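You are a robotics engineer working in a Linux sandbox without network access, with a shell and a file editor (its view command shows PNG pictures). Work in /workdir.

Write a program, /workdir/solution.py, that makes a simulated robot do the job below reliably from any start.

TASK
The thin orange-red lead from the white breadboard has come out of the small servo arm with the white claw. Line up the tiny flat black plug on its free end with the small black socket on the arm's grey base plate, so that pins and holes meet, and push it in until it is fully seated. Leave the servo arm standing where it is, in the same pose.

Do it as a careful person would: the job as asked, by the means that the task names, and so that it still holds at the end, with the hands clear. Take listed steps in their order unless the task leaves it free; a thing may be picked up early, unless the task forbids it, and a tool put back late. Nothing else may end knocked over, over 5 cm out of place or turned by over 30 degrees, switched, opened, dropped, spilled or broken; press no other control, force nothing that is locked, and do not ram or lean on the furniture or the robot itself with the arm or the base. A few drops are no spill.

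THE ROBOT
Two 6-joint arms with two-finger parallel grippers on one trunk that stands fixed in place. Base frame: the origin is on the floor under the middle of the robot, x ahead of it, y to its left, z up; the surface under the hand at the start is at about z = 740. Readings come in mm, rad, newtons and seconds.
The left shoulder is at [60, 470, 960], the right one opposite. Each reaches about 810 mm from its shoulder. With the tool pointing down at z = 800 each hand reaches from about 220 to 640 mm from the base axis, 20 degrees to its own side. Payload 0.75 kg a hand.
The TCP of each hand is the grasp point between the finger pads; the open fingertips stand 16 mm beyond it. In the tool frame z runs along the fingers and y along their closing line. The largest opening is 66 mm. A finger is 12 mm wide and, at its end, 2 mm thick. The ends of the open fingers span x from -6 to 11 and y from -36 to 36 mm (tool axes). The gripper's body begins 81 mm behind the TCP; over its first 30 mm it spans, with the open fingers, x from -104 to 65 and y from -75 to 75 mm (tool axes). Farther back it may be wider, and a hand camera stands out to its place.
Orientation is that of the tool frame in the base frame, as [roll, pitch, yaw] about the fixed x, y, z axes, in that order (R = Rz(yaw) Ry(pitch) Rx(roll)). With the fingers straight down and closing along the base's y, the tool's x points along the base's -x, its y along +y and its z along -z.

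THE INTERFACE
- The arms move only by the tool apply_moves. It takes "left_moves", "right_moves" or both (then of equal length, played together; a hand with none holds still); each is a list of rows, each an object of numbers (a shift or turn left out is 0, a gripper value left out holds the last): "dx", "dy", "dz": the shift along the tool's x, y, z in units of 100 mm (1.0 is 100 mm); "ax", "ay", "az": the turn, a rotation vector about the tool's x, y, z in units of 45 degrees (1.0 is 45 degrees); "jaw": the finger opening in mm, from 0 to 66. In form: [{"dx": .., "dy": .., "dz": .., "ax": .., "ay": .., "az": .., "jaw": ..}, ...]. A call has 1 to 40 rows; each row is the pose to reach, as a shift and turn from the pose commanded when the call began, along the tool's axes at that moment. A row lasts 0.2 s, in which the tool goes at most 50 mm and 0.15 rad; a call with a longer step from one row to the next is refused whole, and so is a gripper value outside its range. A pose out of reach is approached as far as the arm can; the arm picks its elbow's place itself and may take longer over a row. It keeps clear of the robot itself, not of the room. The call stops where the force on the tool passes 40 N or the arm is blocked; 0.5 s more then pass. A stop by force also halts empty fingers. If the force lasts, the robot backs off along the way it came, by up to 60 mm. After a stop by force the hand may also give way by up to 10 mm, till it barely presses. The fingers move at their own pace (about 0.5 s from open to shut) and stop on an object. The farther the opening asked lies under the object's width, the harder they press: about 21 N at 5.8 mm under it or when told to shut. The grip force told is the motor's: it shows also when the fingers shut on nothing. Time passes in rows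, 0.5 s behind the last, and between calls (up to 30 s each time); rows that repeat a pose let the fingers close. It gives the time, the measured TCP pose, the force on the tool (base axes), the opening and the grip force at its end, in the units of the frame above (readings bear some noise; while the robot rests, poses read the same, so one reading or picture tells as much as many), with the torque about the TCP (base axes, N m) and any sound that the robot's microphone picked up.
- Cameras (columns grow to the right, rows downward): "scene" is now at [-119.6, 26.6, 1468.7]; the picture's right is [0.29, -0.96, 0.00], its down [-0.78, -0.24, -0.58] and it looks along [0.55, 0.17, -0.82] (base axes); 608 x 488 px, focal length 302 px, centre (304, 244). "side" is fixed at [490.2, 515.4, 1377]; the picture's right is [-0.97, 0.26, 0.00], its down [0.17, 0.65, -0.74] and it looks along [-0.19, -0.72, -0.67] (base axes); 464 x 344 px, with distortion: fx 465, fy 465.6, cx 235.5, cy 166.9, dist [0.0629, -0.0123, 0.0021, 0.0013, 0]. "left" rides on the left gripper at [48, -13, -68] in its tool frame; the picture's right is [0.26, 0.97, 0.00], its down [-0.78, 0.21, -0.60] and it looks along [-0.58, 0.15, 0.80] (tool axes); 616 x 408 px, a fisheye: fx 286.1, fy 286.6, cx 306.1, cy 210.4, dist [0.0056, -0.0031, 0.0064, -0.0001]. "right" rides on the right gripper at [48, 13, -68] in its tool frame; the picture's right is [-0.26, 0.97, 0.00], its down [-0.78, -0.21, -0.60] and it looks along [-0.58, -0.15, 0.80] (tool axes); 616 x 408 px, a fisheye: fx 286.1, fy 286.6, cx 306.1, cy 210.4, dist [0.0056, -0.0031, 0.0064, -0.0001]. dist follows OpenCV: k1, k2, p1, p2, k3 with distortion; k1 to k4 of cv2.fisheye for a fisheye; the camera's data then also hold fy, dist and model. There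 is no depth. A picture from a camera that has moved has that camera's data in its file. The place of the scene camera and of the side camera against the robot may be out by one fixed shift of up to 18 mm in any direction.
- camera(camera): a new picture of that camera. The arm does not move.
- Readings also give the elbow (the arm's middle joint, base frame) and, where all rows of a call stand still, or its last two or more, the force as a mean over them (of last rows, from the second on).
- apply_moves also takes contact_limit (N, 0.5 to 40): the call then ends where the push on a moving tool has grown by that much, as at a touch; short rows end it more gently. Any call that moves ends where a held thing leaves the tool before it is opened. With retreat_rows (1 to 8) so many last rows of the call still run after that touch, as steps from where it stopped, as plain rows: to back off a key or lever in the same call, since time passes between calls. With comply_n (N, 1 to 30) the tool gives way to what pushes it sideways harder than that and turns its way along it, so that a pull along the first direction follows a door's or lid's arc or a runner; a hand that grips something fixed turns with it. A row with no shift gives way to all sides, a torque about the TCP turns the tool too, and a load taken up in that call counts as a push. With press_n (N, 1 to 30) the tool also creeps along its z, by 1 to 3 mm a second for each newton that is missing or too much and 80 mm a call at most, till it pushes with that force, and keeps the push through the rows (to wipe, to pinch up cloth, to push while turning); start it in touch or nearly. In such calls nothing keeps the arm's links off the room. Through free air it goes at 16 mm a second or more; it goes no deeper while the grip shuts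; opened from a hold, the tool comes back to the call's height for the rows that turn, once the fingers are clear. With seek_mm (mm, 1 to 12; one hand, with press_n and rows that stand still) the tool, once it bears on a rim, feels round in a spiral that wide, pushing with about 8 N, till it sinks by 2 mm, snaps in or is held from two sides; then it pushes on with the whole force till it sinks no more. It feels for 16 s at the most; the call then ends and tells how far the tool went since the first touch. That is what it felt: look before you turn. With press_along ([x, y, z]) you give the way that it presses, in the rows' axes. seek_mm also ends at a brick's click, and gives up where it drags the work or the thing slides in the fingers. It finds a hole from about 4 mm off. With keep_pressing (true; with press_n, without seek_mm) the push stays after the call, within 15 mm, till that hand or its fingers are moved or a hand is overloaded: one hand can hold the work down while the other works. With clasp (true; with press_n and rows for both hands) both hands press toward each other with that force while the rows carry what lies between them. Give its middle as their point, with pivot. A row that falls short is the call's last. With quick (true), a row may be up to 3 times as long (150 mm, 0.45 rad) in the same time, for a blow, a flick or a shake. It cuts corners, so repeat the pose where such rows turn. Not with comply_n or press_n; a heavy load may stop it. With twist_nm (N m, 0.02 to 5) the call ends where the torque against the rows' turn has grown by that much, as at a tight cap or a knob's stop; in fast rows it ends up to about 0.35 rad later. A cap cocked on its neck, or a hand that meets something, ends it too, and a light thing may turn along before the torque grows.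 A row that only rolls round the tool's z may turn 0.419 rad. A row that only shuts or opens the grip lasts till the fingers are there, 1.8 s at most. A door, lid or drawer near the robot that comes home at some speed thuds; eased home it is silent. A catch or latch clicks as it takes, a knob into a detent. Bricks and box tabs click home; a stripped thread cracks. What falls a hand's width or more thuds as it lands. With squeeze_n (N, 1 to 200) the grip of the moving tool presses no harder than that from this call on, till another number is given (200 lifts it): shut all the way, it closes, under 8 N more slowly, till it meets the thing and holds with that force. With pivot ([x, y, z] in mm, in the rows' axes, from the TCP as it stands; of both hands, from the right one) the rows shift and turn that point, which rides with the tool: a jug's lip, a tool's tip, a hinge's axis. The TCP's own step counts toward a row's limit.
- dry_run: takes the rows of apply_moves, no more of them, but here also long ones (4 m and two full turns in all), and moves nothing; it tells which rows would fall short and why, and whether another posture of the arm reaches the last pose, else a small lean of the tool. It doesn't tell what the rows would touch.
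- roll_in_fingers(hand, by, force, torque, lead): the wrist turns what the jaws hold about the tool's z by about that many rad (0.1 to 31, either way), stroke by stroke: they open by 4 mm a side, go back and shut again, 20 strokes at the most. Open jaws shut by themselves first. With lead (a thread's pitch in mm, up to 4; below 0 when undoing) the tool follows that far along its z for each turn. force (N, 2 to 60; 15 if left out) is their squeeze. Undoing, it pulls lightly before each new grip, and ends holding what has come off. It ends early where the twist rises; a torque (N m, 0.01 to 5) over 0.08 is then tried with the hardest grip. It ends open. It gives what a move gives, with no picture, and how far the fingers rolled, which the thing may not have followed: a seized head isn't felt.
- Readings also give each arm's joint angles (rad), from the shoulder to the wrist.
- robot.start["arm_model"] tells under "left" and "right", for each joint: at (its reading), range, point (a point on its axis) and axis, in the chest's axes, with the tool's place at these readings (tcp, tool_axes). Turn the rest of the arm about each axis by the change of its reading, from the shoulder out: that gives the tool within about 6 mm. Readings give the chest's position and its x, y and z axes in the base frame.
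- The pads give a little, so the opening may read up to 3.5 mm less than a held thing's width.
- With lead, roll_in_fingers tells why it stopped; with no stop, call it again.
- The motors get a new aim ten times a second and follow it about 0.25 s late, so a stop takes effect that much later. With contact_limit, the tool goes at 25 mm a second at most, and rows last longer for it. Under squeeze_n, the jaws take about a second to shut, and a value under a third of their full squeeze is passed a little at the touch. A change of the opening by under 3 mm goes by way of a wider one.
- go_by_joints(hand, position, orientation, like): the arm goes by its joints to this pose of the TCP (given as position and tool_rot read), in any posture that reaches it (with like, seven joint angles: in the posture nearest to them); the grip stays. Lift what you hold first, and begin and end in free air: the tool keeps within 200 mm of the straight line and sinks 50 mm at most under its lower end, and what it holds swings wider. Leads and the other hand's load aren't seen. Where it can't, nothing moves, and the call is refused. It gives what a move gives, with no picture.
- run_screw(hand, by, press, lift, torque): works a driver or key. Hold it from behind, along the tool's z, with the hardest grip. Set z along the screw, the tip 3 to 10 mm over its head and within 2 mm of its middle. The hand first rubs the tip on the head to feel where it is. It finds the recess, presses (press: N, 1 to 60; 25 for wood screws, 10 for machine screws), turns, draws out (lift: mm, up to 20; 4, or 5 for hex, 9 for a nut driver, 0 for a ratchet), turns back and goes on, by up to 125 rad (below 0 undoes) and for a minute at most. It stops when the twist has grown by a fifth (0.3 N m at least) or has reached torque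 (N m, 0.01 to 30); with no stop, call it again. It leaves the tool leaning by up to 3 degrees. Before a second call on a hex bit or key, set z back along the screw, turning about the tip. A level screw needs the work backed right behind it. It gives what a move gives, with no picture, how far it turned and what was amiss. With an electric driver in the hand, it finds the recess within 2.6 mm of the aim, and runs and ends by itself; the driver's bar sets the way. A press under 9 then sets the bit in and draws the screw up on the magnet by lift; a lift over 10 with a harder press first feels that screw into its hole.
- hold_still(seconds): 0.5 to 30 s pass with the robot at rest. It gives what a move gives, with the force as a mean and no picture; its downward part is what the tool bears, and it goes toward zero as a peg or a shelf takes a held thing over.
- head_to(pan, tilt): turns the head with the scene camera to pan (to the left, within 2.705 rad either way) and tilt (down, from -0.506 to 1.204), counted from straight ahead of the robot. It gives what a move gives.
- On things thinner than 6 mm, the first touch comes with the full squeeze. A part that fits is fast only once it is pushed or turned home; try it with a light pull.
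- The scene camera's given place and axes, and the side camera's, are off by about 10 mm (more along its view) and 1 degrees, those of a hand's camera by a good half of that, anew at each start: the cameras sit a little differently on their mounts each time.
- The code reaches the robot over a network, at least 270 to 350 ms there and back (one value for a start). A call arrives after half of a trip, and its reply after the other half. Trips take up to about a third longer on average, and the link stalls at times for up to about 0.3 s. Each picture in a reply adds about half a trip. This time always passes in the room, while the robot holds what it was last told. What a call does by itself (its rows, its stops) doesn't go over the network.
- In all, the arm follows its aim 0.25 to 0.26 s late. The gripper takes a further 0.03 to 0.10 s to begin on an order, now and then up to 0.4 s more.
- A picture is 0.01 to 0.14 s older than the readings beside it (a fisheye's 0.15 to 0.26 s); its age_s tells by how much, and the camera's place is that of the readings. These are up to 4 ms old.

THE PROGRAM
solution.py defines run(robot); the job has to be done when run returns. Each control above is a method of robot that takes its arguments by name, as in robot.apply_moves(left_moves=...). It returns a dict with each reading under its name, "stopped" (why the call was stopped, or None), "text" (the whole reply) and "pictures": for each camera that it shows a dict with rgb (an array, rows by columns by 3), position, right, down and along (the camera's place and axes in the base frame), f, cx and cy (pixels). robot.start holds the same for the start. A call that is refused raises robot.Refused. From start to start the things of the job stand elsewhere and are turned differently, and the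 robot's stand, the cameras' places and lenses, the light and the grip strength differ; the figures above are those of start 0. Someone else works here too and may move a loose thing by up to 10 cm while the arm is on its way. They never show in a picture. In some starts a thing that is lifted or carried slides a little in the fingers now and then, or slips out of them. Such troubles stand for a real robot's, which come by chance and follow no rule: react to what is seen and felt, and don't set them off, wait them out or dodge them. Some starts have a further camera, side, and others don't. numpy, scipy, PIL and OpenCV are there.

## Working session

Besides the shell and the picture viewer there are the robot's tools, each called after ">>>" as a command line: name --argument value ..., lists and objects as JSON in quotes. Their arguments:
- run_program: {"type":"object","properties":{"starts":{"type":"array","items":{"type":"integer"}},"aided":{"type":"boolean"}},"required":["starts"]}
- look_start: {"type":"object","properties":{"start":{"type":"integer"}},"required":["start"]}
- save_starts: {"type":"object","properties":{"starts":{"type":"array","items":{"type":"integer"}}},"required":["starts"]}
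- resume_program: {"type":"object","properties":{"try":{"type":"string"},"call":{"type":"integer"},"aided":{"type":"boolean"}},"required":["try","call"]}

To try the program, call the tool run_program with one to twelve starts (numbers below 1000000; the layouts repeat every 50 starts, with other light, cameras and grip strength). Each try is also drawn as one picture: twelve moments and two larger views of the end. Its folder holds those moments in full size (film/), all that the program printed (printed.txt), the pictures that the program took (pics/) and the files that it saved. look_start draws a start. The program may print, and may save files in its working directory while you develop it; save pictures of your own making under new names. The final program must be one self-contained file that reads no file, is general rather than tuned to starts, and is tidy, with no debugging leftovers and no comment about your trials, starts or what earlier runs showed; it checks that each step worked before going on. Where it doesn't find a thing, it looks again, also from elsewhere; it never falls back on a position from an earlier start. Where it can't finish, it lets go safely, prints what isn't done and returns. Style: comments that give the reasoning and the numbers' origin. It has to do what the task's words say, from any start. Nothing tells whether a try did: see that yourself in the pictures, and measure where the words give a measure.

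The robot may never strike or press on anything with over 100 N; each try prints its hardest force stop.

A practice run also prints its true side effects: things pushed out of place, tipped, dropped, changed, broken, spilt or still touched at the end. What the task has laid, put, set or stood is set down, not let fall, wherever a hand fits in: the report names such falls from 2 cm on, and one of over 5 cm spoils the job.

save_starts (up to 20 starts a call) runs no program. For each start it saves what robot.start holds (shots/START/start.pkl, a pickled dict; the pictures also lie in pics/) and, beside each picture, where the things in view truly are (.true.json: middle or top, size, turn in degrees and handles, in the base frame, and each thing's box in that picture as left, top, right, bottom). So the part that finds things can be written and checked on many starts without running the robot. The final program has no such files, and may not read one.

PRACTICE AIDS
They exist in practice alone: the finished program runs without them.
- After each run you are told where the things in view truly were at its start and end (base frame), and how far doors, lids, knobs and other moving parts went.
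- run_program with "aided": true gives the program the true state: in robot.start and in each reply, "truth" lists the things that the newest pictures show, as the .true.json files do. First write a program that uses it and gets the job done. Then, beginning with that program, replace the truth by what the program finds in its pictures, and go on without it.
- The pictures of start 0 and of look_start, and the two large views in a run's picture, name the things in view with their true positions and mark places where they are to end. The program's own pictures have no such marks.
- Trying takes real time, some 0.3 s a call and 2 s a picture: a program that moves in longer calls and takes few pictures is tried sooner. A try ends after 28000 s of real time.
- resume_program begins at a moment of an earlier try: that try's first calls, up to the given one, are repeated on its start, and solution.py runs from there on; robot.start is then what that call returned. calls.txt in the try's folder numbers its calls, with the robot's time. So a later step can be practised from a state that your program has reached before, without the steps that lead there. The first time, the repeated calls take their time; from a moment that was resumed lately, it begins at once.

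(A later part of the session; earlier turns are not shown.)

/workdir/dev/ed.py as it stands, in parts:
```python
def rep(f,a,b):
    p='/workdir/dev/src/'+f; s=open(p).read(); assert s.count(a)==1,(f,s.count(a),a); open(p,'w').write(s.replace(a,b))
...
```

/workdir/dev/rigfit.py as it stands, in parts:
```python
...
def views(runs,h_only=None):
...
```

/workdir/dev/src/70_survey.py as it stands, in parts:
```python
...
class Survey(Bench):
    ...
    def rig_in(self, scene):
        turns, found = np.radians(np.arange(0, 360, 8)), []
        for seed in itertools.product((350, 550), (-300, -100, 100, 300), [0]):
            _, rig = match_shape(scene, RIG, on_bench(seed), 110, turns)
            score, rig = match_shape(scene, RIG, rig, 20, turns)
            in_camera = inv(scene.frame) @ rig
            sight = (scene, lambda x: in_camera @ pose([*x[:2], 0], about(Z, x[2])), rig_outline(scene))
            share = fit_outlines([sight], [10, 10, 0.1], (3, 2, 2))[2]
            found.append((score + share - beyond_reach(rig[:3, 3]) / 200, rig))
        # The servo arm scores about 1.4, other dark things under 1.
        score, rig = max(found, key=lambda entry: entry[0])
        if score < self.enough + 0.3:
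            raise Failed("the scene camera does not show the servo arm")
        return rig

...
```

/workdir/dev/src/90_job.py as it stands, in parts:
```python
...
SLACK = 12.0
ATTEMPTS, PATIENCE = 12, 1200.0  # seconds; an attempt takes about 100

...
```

```bash
cd /workdir/dev; ls src; sed -n '60,200p' src/10_geom.py; sed -n '/def project/,/def edges/p;/^def sample/,/^def fit_outlines/p;/^def nominal_mount/,$p' src/20_view.py; sed -n '1,/^def match_shape/p' src/30_rig.py
```

```text
10_geom.py
20_view.py
30_rig.py
40_plug.py
50_arm.py
60_bench.py
70_survey.py
80_grips.py
90_job.py
    return pose(twist[..., :3], Rotation.from_rotvec(twist[..., 3:6]).as_matrix())


def to_twist(frame):
    return np.concatenate([frame[..., :3, 3], Rotation.from_matrix(frame[..., :3, :3]).as_rotvec()], axis=-1)


def apply(frame, points):
    points = np.asarray(points, float)
    origin = frame[..., :3, 3] if points.ndim == 1 else frame[..., None, :3, 3]
    return points @ np.swapaxes(frame[..., :3, :3], -1, -2) + origin


def shifted(frame, by):
    return pose(by) @ frame


def nudged(frame, twist):
    """The frame shifted, and turned about its own origin, in the axes that it is given in."""
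    return pose(frame[:3, 3]) @ from_twist(twist) @ pose(axes=frame[:3, :3])


def length(v):
    return np.linalg.norm(v, axis=-1)


def unit(v):
    return v / (length(v)[..., None] + 1e-12)


def bearing(vectors):
    return np.arctan2(vectors[..., 1], vectors[..., 0])


def wrapped(angle):
    return (angle + np.pi) % (2 * np.pi) - np.pi


def combinations(*values):
    """Every combination of the values, as one flat array for each of them."""
    return [a.ravel() for a in np.meshgrid(*values, indexing="ij")]


def pointing_down(heading, lean=0.0):
    """Tool axes: fingers down, tipped by lean toward heading, where the hand's camera looks."""
    return about(Z, heading) @ about(Y, np.pi - lean)


def boxes(*rows):
    return np.array(rows, float).reshape(-1, 2, 3)


def box_skin(box, spacing):
    """Points on the faces of a box."""
    counts = ((box[1] - box[0]) / spacing).astype(int) + 2
    grid = np.stack(combinations(*map(np.linspace, *box, counts)), axis=1)
    return grid[((grid == box[0]) | (grid == box[1])).any(axis=1)]


def box_distance(points, solids, most=60.0):
    """Distance from each point to the nearest box, below zero inside one, and capped at most."""
    out = np.full(points.shape[:-1], most)
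    near = ((points > solids.min(axis=(0, 1)) - most) & (points < solids.max(axis=(0, 1)) + most)).all(axis=-1)
    close, best = np.ascontiguousarray(points[near].T, np.float32), out[near]
    for low, high in solids.astype(np.float32)[..., None]:
        gap = np.maximum(low - close, close - high)
        best = np.minimum(best, np.sqrt((np.maximum(gap, 0) ** 2).sum(axis=0)) + np.minimum(gap.max(axis=0), 0))
    out[near] = best
    return out


def hits(origin, rays, solids, grow=0.0):
    """Distance along each ray to the first box; inf for a miss."""
    rays, origin = np.where(np.abs(rays) < 1e-9, 1e-9, rays)[:, None], origin[..., None, :]
    a, b = (solids[:, 0] - grow - origin) / rays, (solids[:, 1] + grow - origin) / rays
    enter, leave = np.minimum(a, b).max(axis=2), np.maximum(a, b).min(axis=2)
    return np.where((enter < leave) & (leave > 0), enter, np.inf).min(axis=1)
    def project(self, points):
        return self.pixels(apply(inv(self.frame), points))

    def on_level(self, pixels, z):
        rays = self.rays(pixels) @ self.frame[:3, :3].T
        reach = (z - self.frame[2, 3]) / np.minimum(rays[..., 2:], -1e-3)
        return self.frame[:3, 3] + reach * rays

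    def silhouette(self, frame, solids):
        mask = np.zeros(self.grey.shape, np.uint8)
        for box in solids:
            corners = self.project(apply(frame, list(itertools.product(*box.T))))
            cv2.fillConvexPoly(mask, cv2.convexHull(np.round(8 * corners).astype(np.int32)), 1, shift=3)
        return mask > 0

    def sees(self, pixels):
        return sample(self.free, pixels, order=0, mode="constant") > 0

    def edges(self, pixels, normals, reach):
def sample(image, pixels, order=1, mode="nearest"):
    return map_coordinates(image, [pixels[..., 1], pixels[..., 0]], order=order, mode=mode)


def grown(mask, by):
    return cv2.dilate(mask.astype(np.uint8), cv2.getStructuringElement(cv2.MORPH_ELLIPSE, (2 * by + 1,) * 2)) > 0


def box_outline(box, eye, spacing):
    """Points on the outline of a box seen from eye, and directions that run round it."""
    points, tangents = [], []
    facing = np.array([eye < box[0], eye > box[1]])
    for a in range(3):
        b, c = (a + 1) % 3, (a + 2) % 3
        count = max(int((box[1, a] - box[0, a]) / spacing), 1)
        for i, j in itertools.product((0, 1), repeat=2):
            if facing[i, b] == facing[j, c]:
                continue
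            edge = np.empty((count, 3))
            edge[:, a] = np.linspace(box[0, a], box[1, a], count + 2)[1:-1]
            edge[:, b], edge[:, c] = box[i, b], box[j, c]
            along = np.eye(3)[a]
            along *= np.sign(np.cross(edge[0] - eye, along) @ (edge[0] - box.mean(axis=0)))
            points.append(edge)
            tangents.append(np.tile(along, (count, 1)))
    return np.vstack(points), np.vstack(tangents)


def outline_pixels(view, in_camera, points, tangents):
    """Pixels of outline points and their outward normals."""
    pixels = view.pixels(apply(in_camera, points))
    along = unit(view.pixels(apply(in_camera, points + 0.1 * tangents)) - pixels)
    return pixels, along[:, ::-1] * [-1, 1]


def best_slide(view, in_camera, outline):
    """The shift across the line of sight that lays most of a small outline on edges.

    Searching all shifts at once keeps the edge of a shadow from catching one side of it.
    """
    points, tangents = outline(in_camera)
    if not len(points):
        return np.zeros(3)
    pixels, normals = outline_pixels(view, in_camera, points, tangents)
    slides = np.stack(combinations(*[np.arange(-12, 13.0)] * 2), axis=1)
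    outer, inner = (sample(view.grey, pixels + slides[:, None] + side * normals) + 5 for side in (1.5, -1.5))
    slide = slides[np.argmax(np.clip(np.log(outer / inner), 0, 0.4).mean(axis=1))]
    middle = in_camera[:3, 3]
    return view.rays(view.pixels(middle) + slide) * length(middle) - middle


def fit_outlines(sights, spread, reaches, start=None):
def nominal_mount(hand):
    """The hand camera in the tool frame, as the robot's description gives it."""
    side = 1 if hand == "right" else -1
    along, right = np.array([-0.577, -0.153 * side, 0.802]), np.array([-0.256 * side, 0.967, 0])
    axes = np.stack([right, np.cross(along, right), along], axis=1)
    return pose([47.6, 12.6 * side, -67.7], Rotation.from_matrix(axes).as_matrix())


def finger_outline(opening):
    points, tangents = [], []
    for side, (a, b, count) in itertools.product((-1, 1), FINGER_EDGES):
        points.append((np.linspace(a, b, count) + [0, opening / 2, 0]) * [1, side, 1])
        tangents.append(np.tile(unit(np.subtract(b, a)) * [side, 1, side], (count, 1)))
    return np.vstack(points), np.vstack(tangents)


def finger_mask(view, mount, opening):
    mask = np.zeros(view.grey.shape, np.uint8)
    for side, part in itertools.product((-1, 1), (FINGER_BLADE, FINGER_ROOT)):
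        corners = apply(inv(mount), (part + [0, opening / 2, 0]) * [1, side, 1])
        for trio in itertools.combinations(corners, 3):
            rim = np.vstack([np.linspace(trio[k - 1], trio[k], 8) for k in range(3)])
            cv2.fillPoly(mask, [np.round(8 * view.pixels(rim)).astype(np.int32)], 1, shift=3)
    return mask


def fit_mount(hand, shots):
    """The camera's true place in the tool frame from (view, opening) pairs, and the fit's share."""
    nominal = nominal_mount(hand)
    shifts = np.array(list(itertools.product(range(-10, 11, 2), range(-10, 11, 2),
                                             range(-24, 25, 4))), float)
    score = np.zeros(len(shifts))
    sights = []
    for view, opening in shots:
        outline = finger_outline(opening)
        _, normals = outline_pixels(view, inv(nominal), *outline)
        pixels = view.pixels(apply(inv(nominal), outline[0]) - shifts[:, None])
        bright = (view.grey > 0.45 * np.percentile(view.grey, 85)).astype(np.float32)
        bright = cv2.GaussianBlur(bright, (0, 0), 3)
        score += (sample(bright, pixels + 5 * normals) - sample(bright, pixels - 5 * normals)).mean(axis=1)
        sights.append((view, lambda x: inv(nominal @ from_twist(x)), lambda _, o=outline: o))
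    x, _, share = fit_outlines(sights, [4, 4, 8, 0.007, 0.007, 0.007], (12, 8, 5, 3, 2, 2),
                               np.r_[shifts[np.argmax(score)], 0, 0, 0])
    return nominal @ from_twist(x), share


# ---------------------------------------------------------------- the servo arm
# Its dark parts as boxes (low corner, high corner), triangulated from hand pictures and
# scaled to its 120 x 110 mm plate. Origin: on the bench under the turntable's axis;
# x points to the claw.

RIG = boxes(
    [-57.9, 12.2, 9.2, -46.3, 29.7, 15.7],     # socket
    [-37.8, -52.7, 9.2, 37.5, -32.5, 16.6],    # display
    [-29.7, -9.8, 9.2, 10.1, 9.6, 45.3],       # base servo
    [-37.0, -9.0, 35.5, 17.2, 9.0, 38.0],      # its flange
    [-15.9, -22.3, 53.0, 15.6, 16.6, 54.6],    # turntable
    [-9.7, -20.2, 56.2, 9.7, 15.6, 95.2],      # shoulder servo
    [-12.8, -22.3, 53.2, 12.5, -20.7, 103.2],  # its bracket
    [-10.7, 23.2, 75.0, 36.1, 24.8, 96.1],     # boom: two cheeks, front and servo
    [-10.8, -24.8, 75.0, 34.6, -23.2, 96.0],
    [34.0, -38.7, 74.0, 35.8, 24.7, 97.1],
    [35.8, -29.8, 75.7, 71.9, 9.7, 95.1],
    [-36.5, -7.7, 9.2, 17.3, 7.7, 35.1],       # from here on rough hulls of posts, knob, wrist
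    [-8.6, -20.2, 95.6, 8.6, 8.6, 102.3],
    [-6.7, -36.5, 79.3, 6.7, -25.0, 92.7],
    [35.5, -36.5, 77.4, 64.3, 17.3, 93.7],
    [72.0, -21.1, 63.0, 120.0, 21.1, 91.8])
RIG_SHARP = 11
# What the hands keep off: the tower with the boom's cables and the white claw, and the plate.
TOWER = np.vstack([RIG[2:], boxes([10, -27, 74, 72, 25, 103], [10, -39, 74, 72, 25, 95], [120, -34, 78, 172, 34, 98])])
FOOT = np.vstack([RIG[:2], boxes([-60, -55, 0, 60, 55, 9])])


def rig_outline(view):
    def outline(in_camera):
        eye = inv(in_camera)[:3, 3]
        parts = [box_outline(box, eye, 3.0 if k else 1.0) for k, box in enumerate(RIG[:RIG_SHARP])]
        points, tangents = (np.vstack(part) for part in zip(*parts))
        pixels, normals = outline_pixels(view, in_camera, points, tangents)
        keep = view.sees(pixels - 2 * normals)
        for out in (1.0, 3.5):
            # An edge counts only where something bright lies behind it.
            beside = pixels + out * normals
            keep &= view.sees(beside)
            keep &= np.isinf(hits(eye, view.rays(beside) @ in_camera[:3, :3], RIG))
        return points[keep], tangents[keep]
    return outline


def match_shape(view, solids, guess, reach, turns):
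```

```bash
cd /workdir/dev; cat > src/00_head.py <<'E'
"""Plugs the breadboard's orange-red lead back into the socket on the servo arm's base plate.

The plug is 3 mm thick and the hands lie millimetres and degrees from where they are read,
so everything is measured with the camera of the hand that does the work:

1. The servo arm is found, and serves to calibrate both arms and their cameras.
2. The plug and the course of its lead are found in three close views.
3. A grip is chosen that fits both there and at the socket. If there is no good one, a hand
   first draws the lead along the bench to a better spot.
4. The plug is picked up, measured in the fingers, carried low and pushed home.
5. It counts as done when it was heard to snap in, stays in with the hands clear, and the
   servo arm's display has lit. After any failed step the hand lets go and looks again.
"""
E
python - <<'E'
from ed import *
rep('70_survey.py','# The servo arm scores about 1.4, other dark things under 1.','# Another dark thing may match the silhouette, but not the outline as well.')
rep('30_rig.py','RIG_SHARP = 11\n','RIG_SHARP = 11  # so many of them have true edges\n')
rep('90_job.py','ATTEMPTS, PATIENCE = 12, 1200.0','ATTEMPTS, PATIENCE = 16, 1800.0')
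E
./mk.sh final; grep -n "DBG\|traceback\|truth\|pickle\|open(" ../solution.py; python -m pyflakes ../solution.py 2>&1 | head; awk '{ if (length($0)>140) print FNR": "length($0) }' ../solution.py; cp -r src src_058
```

```text
1758 ../solution.py
python3.13: No module named pyflakes
```

>>> run_program --starts '[32,33,34,35,36]'

```text
start 32: the program ran to its end; ended at 253 s after 128 calls; force stops 0; side effects: none; picture: runs/058_start32/film.png
truly, at the start (base frame, mm): servo lead rig plug middle [597.0, 71.0, 746.0], turned -179.0 degrees; servo claw rig middle [429.0, -41.0, 765.0], turned 4.0 degrees; claw turntable middle [429.0, -45.0, 815.0], turned to -0.0 degrees (shut -75.0, open 75.0); claw boom middle [476.0, -47.0, 826.0], turned to -0.0 degrees (shut -25.0, open 50.0); claw wrist middle [529.0, -40.0, 815.0], turned to 0.0 degrees (shut -75.0, open 75.0); claw finger middle [569.0, -51.0, 828.0], turned to 17.5 degrees (shut 0.0, open 35.0); claw thumb middle [566.0, -12.0, 828.0], turned to 17.5 degrees (shut 0.0, open 35.0); pan knob middle [574.0, 269.0, 769.0], turned to 0.0 degrees (shut -150.0, open 150.0); roll knob middle [594.0, 244.0, 769.0], turned to -0.0 degrees (shut -150.0, open 150.0); tilt knob middle [613.0, 219.0, 769.0], turned to -50.0 degrees (shut -150.0, open 150.0); knob board middle [622.0, 237.0, 760.0], turned -52.0 degrees; claw knob middle [633.0, 194.0, 769.0], turned to 0.0 degrees (shut -150.0, open 150.0)
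truly, at the end (base frame, mm): servo lead rig plug middle [376.0, -24.0, 762.0], turned 4.0 degrees; servo claw rig middle [429.0, -41.0, 765.0], turned 4.0 degrees; pan knob middle [559.0, 268.0, 769.0], turned to -0.0 degrees (shut -150.0, open 150.0); stripboard middle [575.0, -645.0, 748.0], turned -84.0 degrees; crocodile clip middle [639.0, 301.0, 800.0], turned -151.0 degrees; roll wire middle [643.0, 304.0, 793.0]; pan wire middle [645.0, 303.0, 794.0]; roll knob middle [575.0, 240.0, 769.0], turned to -0.0 degrees (shut -150.0, open 150.0); claw wire middle [653.0, 281.0, 798.0]; tilt knob middle [592.0, 213.0, 769.0], turned to -50.0 degrees (shut -150.0, open 150.0); knob board middle [603.0, 230.0, 760.0], turned -59.0 degrees; pliers middle [657.0, -666.0, 748.0], turned -94.0 degrees; tilt wire middle [684.0, 262.0, 802.0]; weight disc middle [699.0, 313.0, 768.0], turned -102.0 degrees; claw knob middle [608.0, 186.0, 769.0], turned to 0.0 degrees (shut -150.0, open 150.0); breadboard middle [724.0, 297.0, 806.0], turned -151.0 degrees
truly, parts that move: claw turntable turns from -75 (shut) to 75 (open) degrees: -0 at the start, -0 to -0 on the way, -0 at the end; claw boom turns from -25 (shut) to 50 (open) degrees: -0 at the start, -0.1 to -0 on the way, -0.1 at the end; claw wrist turns from -75 (shut) to 75 (open) degrees: 0 at the start, 0 to 0 on the way, 0 at the end; claw finger turns from 0 (shut) to 35 (open) degrees: 17.5 at the start, 17.5 to 17.5 on the way, 17.5 at the end; claw thumb turns from 0 (shut) to 35 (open) degrees: 17.5 at the start, 17.5 to 17.5 on the way, 17.5 at the end; pan knob turns from -150 (shut) to 150 (open) degrees: 0 at the start, 0 to 0 on the way, -0 at the end; roll knob turns from -150 (shut) to 150 (open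) degrees: -0 at the start, -0 to -0 on the way, -0 at the end; tilt knob turns from -150 (shut) to 150 (open) degrees: -50 at the start, -50 to -50 on the way, -50 at the end

start 33: the program ran to its end; ended at 252 s after 145 calls; force stops 0; side effects: none; picture: runs/058_start33/film.png
truly, at the start (base frame, mm): servo lead rig plug middle [286.0, 57.0, 746.0], turned 165.0 degrees; servo claw rig middle [396.0, -62.0, 765.0], turned 18.0 degrees; claw turntable middle [397.0, -66.0, 815.0], turned to -0.0 degrees (shut -75.0, open 75.0); claw boom middle [443.0, -57.0, 826.0], turned to -0.0 degrees (shut -25.0, open 50.0); claw wrist middle [493.0, -38.0, 815.0], turned to 0.0 degrees (shut -75.0, open 75.0); claw finger middle [534.0, -39.0, 828.0], turned to 17.5 degrees (shut 0.0, open 35.0); claw thumb middle [522.0, -1.0, 828.0], turned to 17.5 degrees (shut 0.0, open 35.0); pan knob middle [474.0, 219.0, 769.0], turned to 0.0 degrees (shut -150.0, open 150.0); roll knob middle [494.0, 194.0, 769.0], turned to -0.0 degrees (shut -150.0, open 150.0); servo lead middle [510.0, 131.0, 764.0]; knob board middle [522.0, 187.0, 760.0], turned -52.0 degrees; crocodile clip middle [550.0, 262.0, 800.0], turned -142.0 degrees; claw wire middle [566.0, 244.0, 798.0]; roll wire middle [553.0, 266.0, 793.0]; pan wire middle [555.0, 265.0, 794.0]; green test lead middle [731.0, -160.0, 763.0]
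truly, at the end (base frame, mm): servo lead rig plug middle [340.0, -57.0, 762.0], turned 15.0 degrees; servo claw rig middle [396.0, -62.0, 765.0], turned 17.0 degrees; crocodile clip middle [550.0, 262.0, 800.0], turned -142.0 degrees; stripboard middle [475.0, -695.0, 748.0], turned -84.0 degrees; test cube middle [650.0, -435.0, 748.0], turned -78.0 degrees; breadboard middle [634.0, 271.0, 806.0], turned -142.0 degrees; weight disc middle [598.0, 263.0, 768.0], turned -102.0 degrees; fibreboard base plate middle [632.0, 350.0, 742.0], turned -113.0 degrees; pliers middle [557.0, -716.0, 748.0], turned -94.0 degrees; screw dish middle [680.0, -510.0, 753.0], turned -90.0 degrees; knob board middle [522.0, 187.0, 760.0], turned -52.0 degrees; claw turntable middle [397.0, -65.0, 815.0], turned to 0.0 degrees (shut -75.0, open 75.0); servo lead middle [493.0, 97.0, 776.0]
truly, parts that move: claw turntable turns from -75 (shut) to 75 (open) degrees: -0 at the start, -0 to -0 on the way, 0 at the end; claw boom turns from -25 (shut) to 50 (open) degrees: -0 at the start, -0.4 to -0 on the way, -0.4 at the end; claw wrist turns from -75 (shut) to 75 (open) degrees: 0 at the start, 0 to 0.2 on the way, 0.2 at the end; claw finger turns from 0 (shut) to 35 (open) degrees: 17.5 at the start, 17.5 to 17.5 on the way, 17.5 at the end; claw thumb turns from 0 (shut) to 35 (open) degrees: 17.5 at the start, 17.5 to 17.5 on the way, 17.5 at the end; pan knob turns from -150 (shut) to 150 (open) degrees: 0 at the start, 0 to 0 on the way, 0 at the end; roll knob turns from -150 (shut) to 150 (open) degrees: -0 at the start, -0 to -0 on the way, -0 at the end; claw knob turns from -150 (shut) to 150 (open) degrees: 0 at the start, 0 to 0 on the way, 0 at the end

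start 34: the program ran to its end; ended at 198 s after 94 calls; force stops 0; side effects: none; picture: runs/058_start34/film.png
truly, at the start (base frame, mm): servo lead rig plug middle [439.0, 215.0, 746.0], turned 15.0 degrees; servo claw rig middle [428.0, 38.0, 765.0], turned -114.0 degrees; claw finger middle [354.0, -81.0, 828.0], turned to 17.5 degrees (shut 0.0, open 35.0); claw boom middle [401.0, -1.0, 826.0], turned to -0.0 degrees (shut -25.0, open 50.0); claw thumb middle [390.0, -97.0, 828.0], turned to 17.5 degrees (shut 0.0, open 35.0); claw wrist middle [382.0, -51.0, 815.0], turned to 0.0 degrees (shut -75.0, open 75.0); claw turntable middle [425.0, 39.0, 815.0], turned to -0.0 degrees (shut -75.0, open 75.0); pan knob middle [524.0, 269.0, 769.0], turned to 0.0 degrees (shut -150.0, open 150.0); roll knob middle [544.0, 244.0, 769.0], turned to -0.0 degrees (shut -150.0, open 150.0); crocodile clip middle [600.0, 312.0, 800.0], turned -142.0 degrees; roll wire middle [603.0, 316.0, 793.0]; pan wire middle [605.0, 315.0, 794.0]; tilt knob middle [563.0, 219.0, 769.0], turned to -50.0 degrees (shut -150.0, open 150.0); claw wire middle [616.0, 294.0, 798.0]; knob board middle [572.0, 237.0, 760.0], turned -52.0 degrees; claw knob middle [583.0, 194.0, 769.0], turned to 0.0 degrees (shut -150.0, open 150.0)
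truly, at the end (base frame, mm): servo lead rig plug middle [468.0, 77.0, 762.0], turned -115.0 degrees; servo claw rig middle [428.0, 38.0, 765.0], turned -114.0 degrees; crocodile clip middle [600.0, 312.0, 800.0], turned -142.0 degrees; pan knob middle [524.0, 269.0, 769.0], turned to 0.0 degrees (shut -150.0, open 150.0); pan wire middle [605.0, 315.0, 794.0]; stripboard middle [525.0, -645.0, 748.0], turned -84.0 degrees; claw wire middle [616.0, 294.0, 798.0]; roll knob middle [544.0, 244.0, 769.0], turned to -0.0 degrees (shut -150.0, open 150.0); tilt wire middle [649.0, 280.0, 801.0]; tilt knob middle [563.0, 219.0, 769.0], turned to -50.0 degrees (shut -150.0, open 150.0); weight disc middle [648.0, 313.0, 768.0], turned -102.0 degrees; knob board middle [572.0, 237.0, 760.0], turned -52.0 degrees; pliers middle [607.0, -665.0, 748.0], turned -94.0 degrees; breadboard middle [684.0, 321.0, 806.0], turned -142.0 degrees; fibreboard base plate middle [682.0, 401.0, 742.0], turned -113.0 degrees; claw knob middle [583.0, 194.0, 769.0], turned to 0.0 degrees (shut -150.0, open 150.0)
truly, parts that move: claw finger turns from 0 (shut) to 35 (open) degrees: 17.5 at the start, 17.5 to 17.5 on the way, 17.5 at the end; claw boom turns from -25 (shut) to 50 (open) degrees: -0 at the start, -0.1 to -0 on the way, -0.1 at the end; claw thumb turns from 0 (shut) to 35 (open) degrees: 17.5 at the start, 17.5 to 17.5 on the way, 17.5 at the end; claw wrist turns from -75 (shut) to 75 (open) degrees: 0 at the start, 0 to 0 on the way, 0 at the end; claw turntable turns from -75 (shut) to 75 (open) degrees: -0 at the start, -0 to -0 on the way, -0 at the end; pan knob turns from -150 (shut) to 150 (open) degrees: 0 at the start, 0 to 0 on the way, 0 at the end; roll knob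 turns from -150 (shut) to 150 (open) degrees: -0 at the start, -0 to -0 on the way, -0 at the end; tilt knob turns from -150 (shut) to 150 (open) degrees: -50 at the start, -50 to -50 on the way, -50 at the end

start 35: the program ran to its end; ended at 377 s after 200 calls; force stops 0; side effects: none; picture: runs/058_start35/film.png
truly, at the start (base frame, mm): servo lead rig plug middle [433.0, 125.0, 746.0], turned 149.0 degrees; servo claw rig middle [414.0, -151.0, 765.0], turned -43.0 degrees; claw turntable middle [412.0, -154.0, 815.0], turned to -0.0 degrees (shut -75.0, open 75.0); claw boom middle [442.0, -189.0, 826.0], turned to -0.0 degrees (shut -25.0, open 50.0); knob board middle [572.0, 187.0, 760.0], turned -52.0 degrees; claw knob middle [583.0, 144.0, 769.0], turned to 0.0 degrees (shut -150.0, open 150.0); claw wrist middle [483.0, -224.0, 815.0], turned to 0.0 degrees (shut -75.0, open 75.0); crocodile clip middle [600.0, 262.0, 800.0], turned -142.0 degrees; claw finger middle [502.0, -260.0, 828.0], turned to 17.5 degrees (shut 0.0, open 35.0); claw wire middle [616.0, 244.0, 798.0]; claw thumb middle [529.0, -231.0, 828.0], turned to 17.5 degrees (shut 0.0, open 35.0); roll wire middle [603.0, 266.0, 793.0]; pan wire middle [605.0, 265.0, 794.0]; servo lead middle [625.0, 147.0, 758.0]; tilt wire middle [649.0, 230.0, 801.0]; crocodile clip middle [658.0, 188.0, 793.0], turned -142.0 degrees
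truly, at the end (base frame, mm): servo lead rig plug middle [390.0, -100.0, 762.0], turned -44.0 degrees; servo claw rig middle [414.0, -151.0, 765.0], turned -43.0 degrees; claw finger middle [502.0, -260.0, 828.0], turned to 17.5 degrees (shut 0.0, open 35.0); claw wrist middle [483.0, -223.0, 814.0], turned to 0.1 degrees (shut -75.0, open 75.0); claw thumb middle [529.0, -231.0, 828.0], turned to 17.5 degrees (shut 0.0, open 35.0); claw boom middle [442.0, -189.0, 826.0], turned to -0.3 degrees (shut -25.0, open 50.0); crocodile clip middle [598.0, 263.0, 800.0], turned -145.0 degrees; roll wire middle [602.0, 265.0, 793.0]; pan wire middle [603.0, 265.0, 795.0]; stripboard middle [525.0, -695.0, 748.0], turned -84.0 degrees; claw turntable middle [412.0, -154.0, 815.0], turned to 0.0 degrees (shut -75.0, open 75.0); claw wire middle [615.0, 244.0, 798.0]; tilt wire middle [647.0, 229.0, 803.0]; weight disc middle [649.0, 264.0, 768.0], turned -102.0 degrees; pliers middle [607.0, -715.0, 748.0], turned -94.0 degrees; fibreboard base plate middle [682.0, 351.0, 742.0], turned -113.0 degrees
truly, parts that move: claw turntable turns from -75 (shut) to 75 (open) degrees: -0 at the start, -0 to -0 on the way, 0 at the end; claw boom turns from -25 (shut) to 50 (open) degrees: -0 at the start, -0.3 to -0 on the way, -0.3 at the end; claw knob turns from -150 (shut) to 150 (open) degrees: 0 at the start, 0 to 0 on the way, 0 at the end; claw wrist turns from -75 (shut) to 75 (open) degrees: 0 at the start, 0 to 0.1 on the way, 0.1 at the end; claw finger turns from 0 (shut) to 35 (open) degrees: 17.5 at the start, 17.5 to 17.5 on the way, 17.5 at the end; claw thumb turns from 0 (shut) to 35 (open) degrees: 17.5 at the start, 17.5 to 17.5 on the way, 17.5 at the end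; pan knob turns from -150 (shut) to 150 (open) degrees: 0 at the start, 0 to 0 on the way, 0 at the end; roll knob turns from -150 (shut) to 150 (open) degrees: -0 at the start, -0 to -0 on the way, -0 at the end
the plug came out again when it was let go

start 36: the program ran to its end; ended at 220 s after 95 calls; force stops 0; side effects: none; picture: runs/058_start36/film.png
truly, at the start (base frame, mm): servo lead rig plug middle [498.0, 46.0, 746.0], turned -112.0 degrees; servo claw rig middle [443.0, -158.0, 765.0], turned 173.0 degrees; claw thumb middle [303.0, -162.0, 828.0], turned to 17.5 degrees (shut 0.0, open 35.0); claw finger middle [308.0, -123.0, 828.0], turned to 17.5 degrees (shut 0.0, open 35.0); claw wrist middle [344.0, -140.0, 815.0], turned to 0.0 degrees (shut -75.0, open 75.0); claw boom middle [398.0, -143.0, 826.0], turned to -0.0 degrees (shut -25.0, open 50.0); claw turntable middle [443.0, -155.0, 815.0], turned to -0.0 degrees (shut -75.0, open 75.0); pan knob middle [524.0, 219.0, 769.0], turned to 0.0 degrees (shut -150.0, open 150.0); roll knob middle [544.0, 194.0, 769.0], turned to -0.0 degrees (shut -150.0, open 150.0); knob board middle [572.0, 187.0, 760.0], turned -52.0 degrees; crocodile clip middle [600.0, 262.0, 800.0], turned -142.0 degrees; claw wire middle [616.0, 244.0, 798.0]; roll wire middle [603.0, 266.0, 793.0]; pan wire middle [605.0, 265.0, 794.0]; tilt wire middle [649.0, 230.0, 801.0]; crocodile clip middle [659.0, 188.0, 793.0], turned -142.0 degrees
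truly, at the end (base frame, mm): servo lead rig plug middle [492.0, -185.0, 762.0], turned 174.0 degrees; servo claw rig middle [443.0, -158.0, 765.0], turned 173.0 degrees; claw thumb middle [303.0, -162.0, 828.0], turned to 17.5 degrees (shut 0.0, open 35.0); claw boom middle [398.0, -143.0, 826.0], turned to -0.1 degrees (shut -25.0, open 50.0); stripboard middle [525.0, -695.0, 748.0], turned -84.0 degrees; claw turntable middle [443.0, -155.0, 815.0], turned to -0.0 degrees (shut -75.0, open 75.0); claw wrist middle [344.0, -140.0, 815.0], turned to 0.0 degrees (shut -75.0, open 75.0); claw finger middle [307.0, -122.0, 828.0], turned to 17.5 degrees (shut 0.0, open 35.0); test cube middle [700.0, -435.0, 748.0], turned -78.0 degrees; pliers middle [607.0, -716.0, 748.0], turned -94.0 degrees; weight disc middle [649.0, 263.0, 768.0], turned -102.0 degrees; breadboard middle [684.0, 271.0, 806.0], turned -142.0 degrees; fibreboard base plate middle [682.0, 350.0, 742.0], turned -113.0 degrees; knob board middle [572.0, 187.0, 760.0], turned -52.0 degrees; screw dish middle [730.0, -510.0, 753.0], turned -90.0 degrees
truly, parts that move: claw thumb turns from 0 (shut) to 35 (open) degrees: 17.5 at the start, 17.5 to 17.5 on the way, 17.5 at the end; claw finger turns from 0 (shut) to 35 (open) degrees: 17.5 at the start, 17.5 to 17.5 on the way, 17.5 at the end; claw wrist turns from -75 (shut) to 75 (open) degrees: 0 at the start, 0 to 0 on the way, 0 at the end; claw boom turns from -25 (shut) to 50 (open) degrees: -0 at the start, -0.1 to -0 on the way, -0.1 at the end; claw turntable turns from -75 (shut) to 75 (open) degrees: -0 at the start, -0 to -0 on the way, -0 at the end; pan knob turns from -150 (shut) to 150 (open) degrees: 0 at the start, 0 to 0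 on the way, 0 at the end; roll knob turns from -150 (shut) to 150 (open) degrees: -0 at the start, -0 to -0 on the way, -0 at the end; claw knob turns from -150 (shut) to 150 (open) degrees: 0 at the start, 0 to 0 on the way, 0 at the end
```

```bash
cd /workdir; ls; wc -l solution.py; ls -d */ ; ls runs 2>/dev/null | tail -20
```

```text
__pycache__
dev
pics
runs
shots
solution.py
start0
summ.py
1758 solution.py
__pycache__/
dev/
pics/
runs/
shots/
start0/
053_start314
053_start317
053_start318
053_start319
054_start318
054_start321
054_start322
054_start323
054_start325
054_start326
054_start327
054_start329
055_start329
056_start329
057_start329
058_start32
058_start33
058_start34
058_start35
058_start36
```

```bash
cd /workdir; ls runs/058_start35; cat runs/058_start35/printed.txt; ls runs/058_start35/film | head -30; cat dev/ev.py
```

```text
calls.txt
film
film.png
pics
printed.txt
solution.py
the plug came out again when it was let go
00_0s.png
01_18s.png
02_42s.png
03_72s.png
04_94s.png
05_144s.png
06_162s.png
07_201s.png
08_230s.png
09_275s.png
10_320s.png
11_377s.png
from lib import *
# ev.py run: when things moved
for n in sys.argv[1:]:
    L,M=run_(n); last={}; print(n)
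    for e in sorted(L+M,key=lambda e:e['n']):
        T=e['truth']; o=[]
        for k in('servo claw rig','claw turntable','claw boom','knob board'):
            if k in T:
                t=T[k]; v=np.array([t['now']] if 'claw t' in k or 'boom' in k else t['centre'][:2]+[t['yaw']],float)
                if k in last and np.abs(v-last[k]).max()>(1.5 if k!='knob board' else 8): o.append(f"{k} {v}")
                if k not in last or o and o[-1].startswith(k): last[k]=v
        if o: print(' ',e['n'],e['tag'],o)
```

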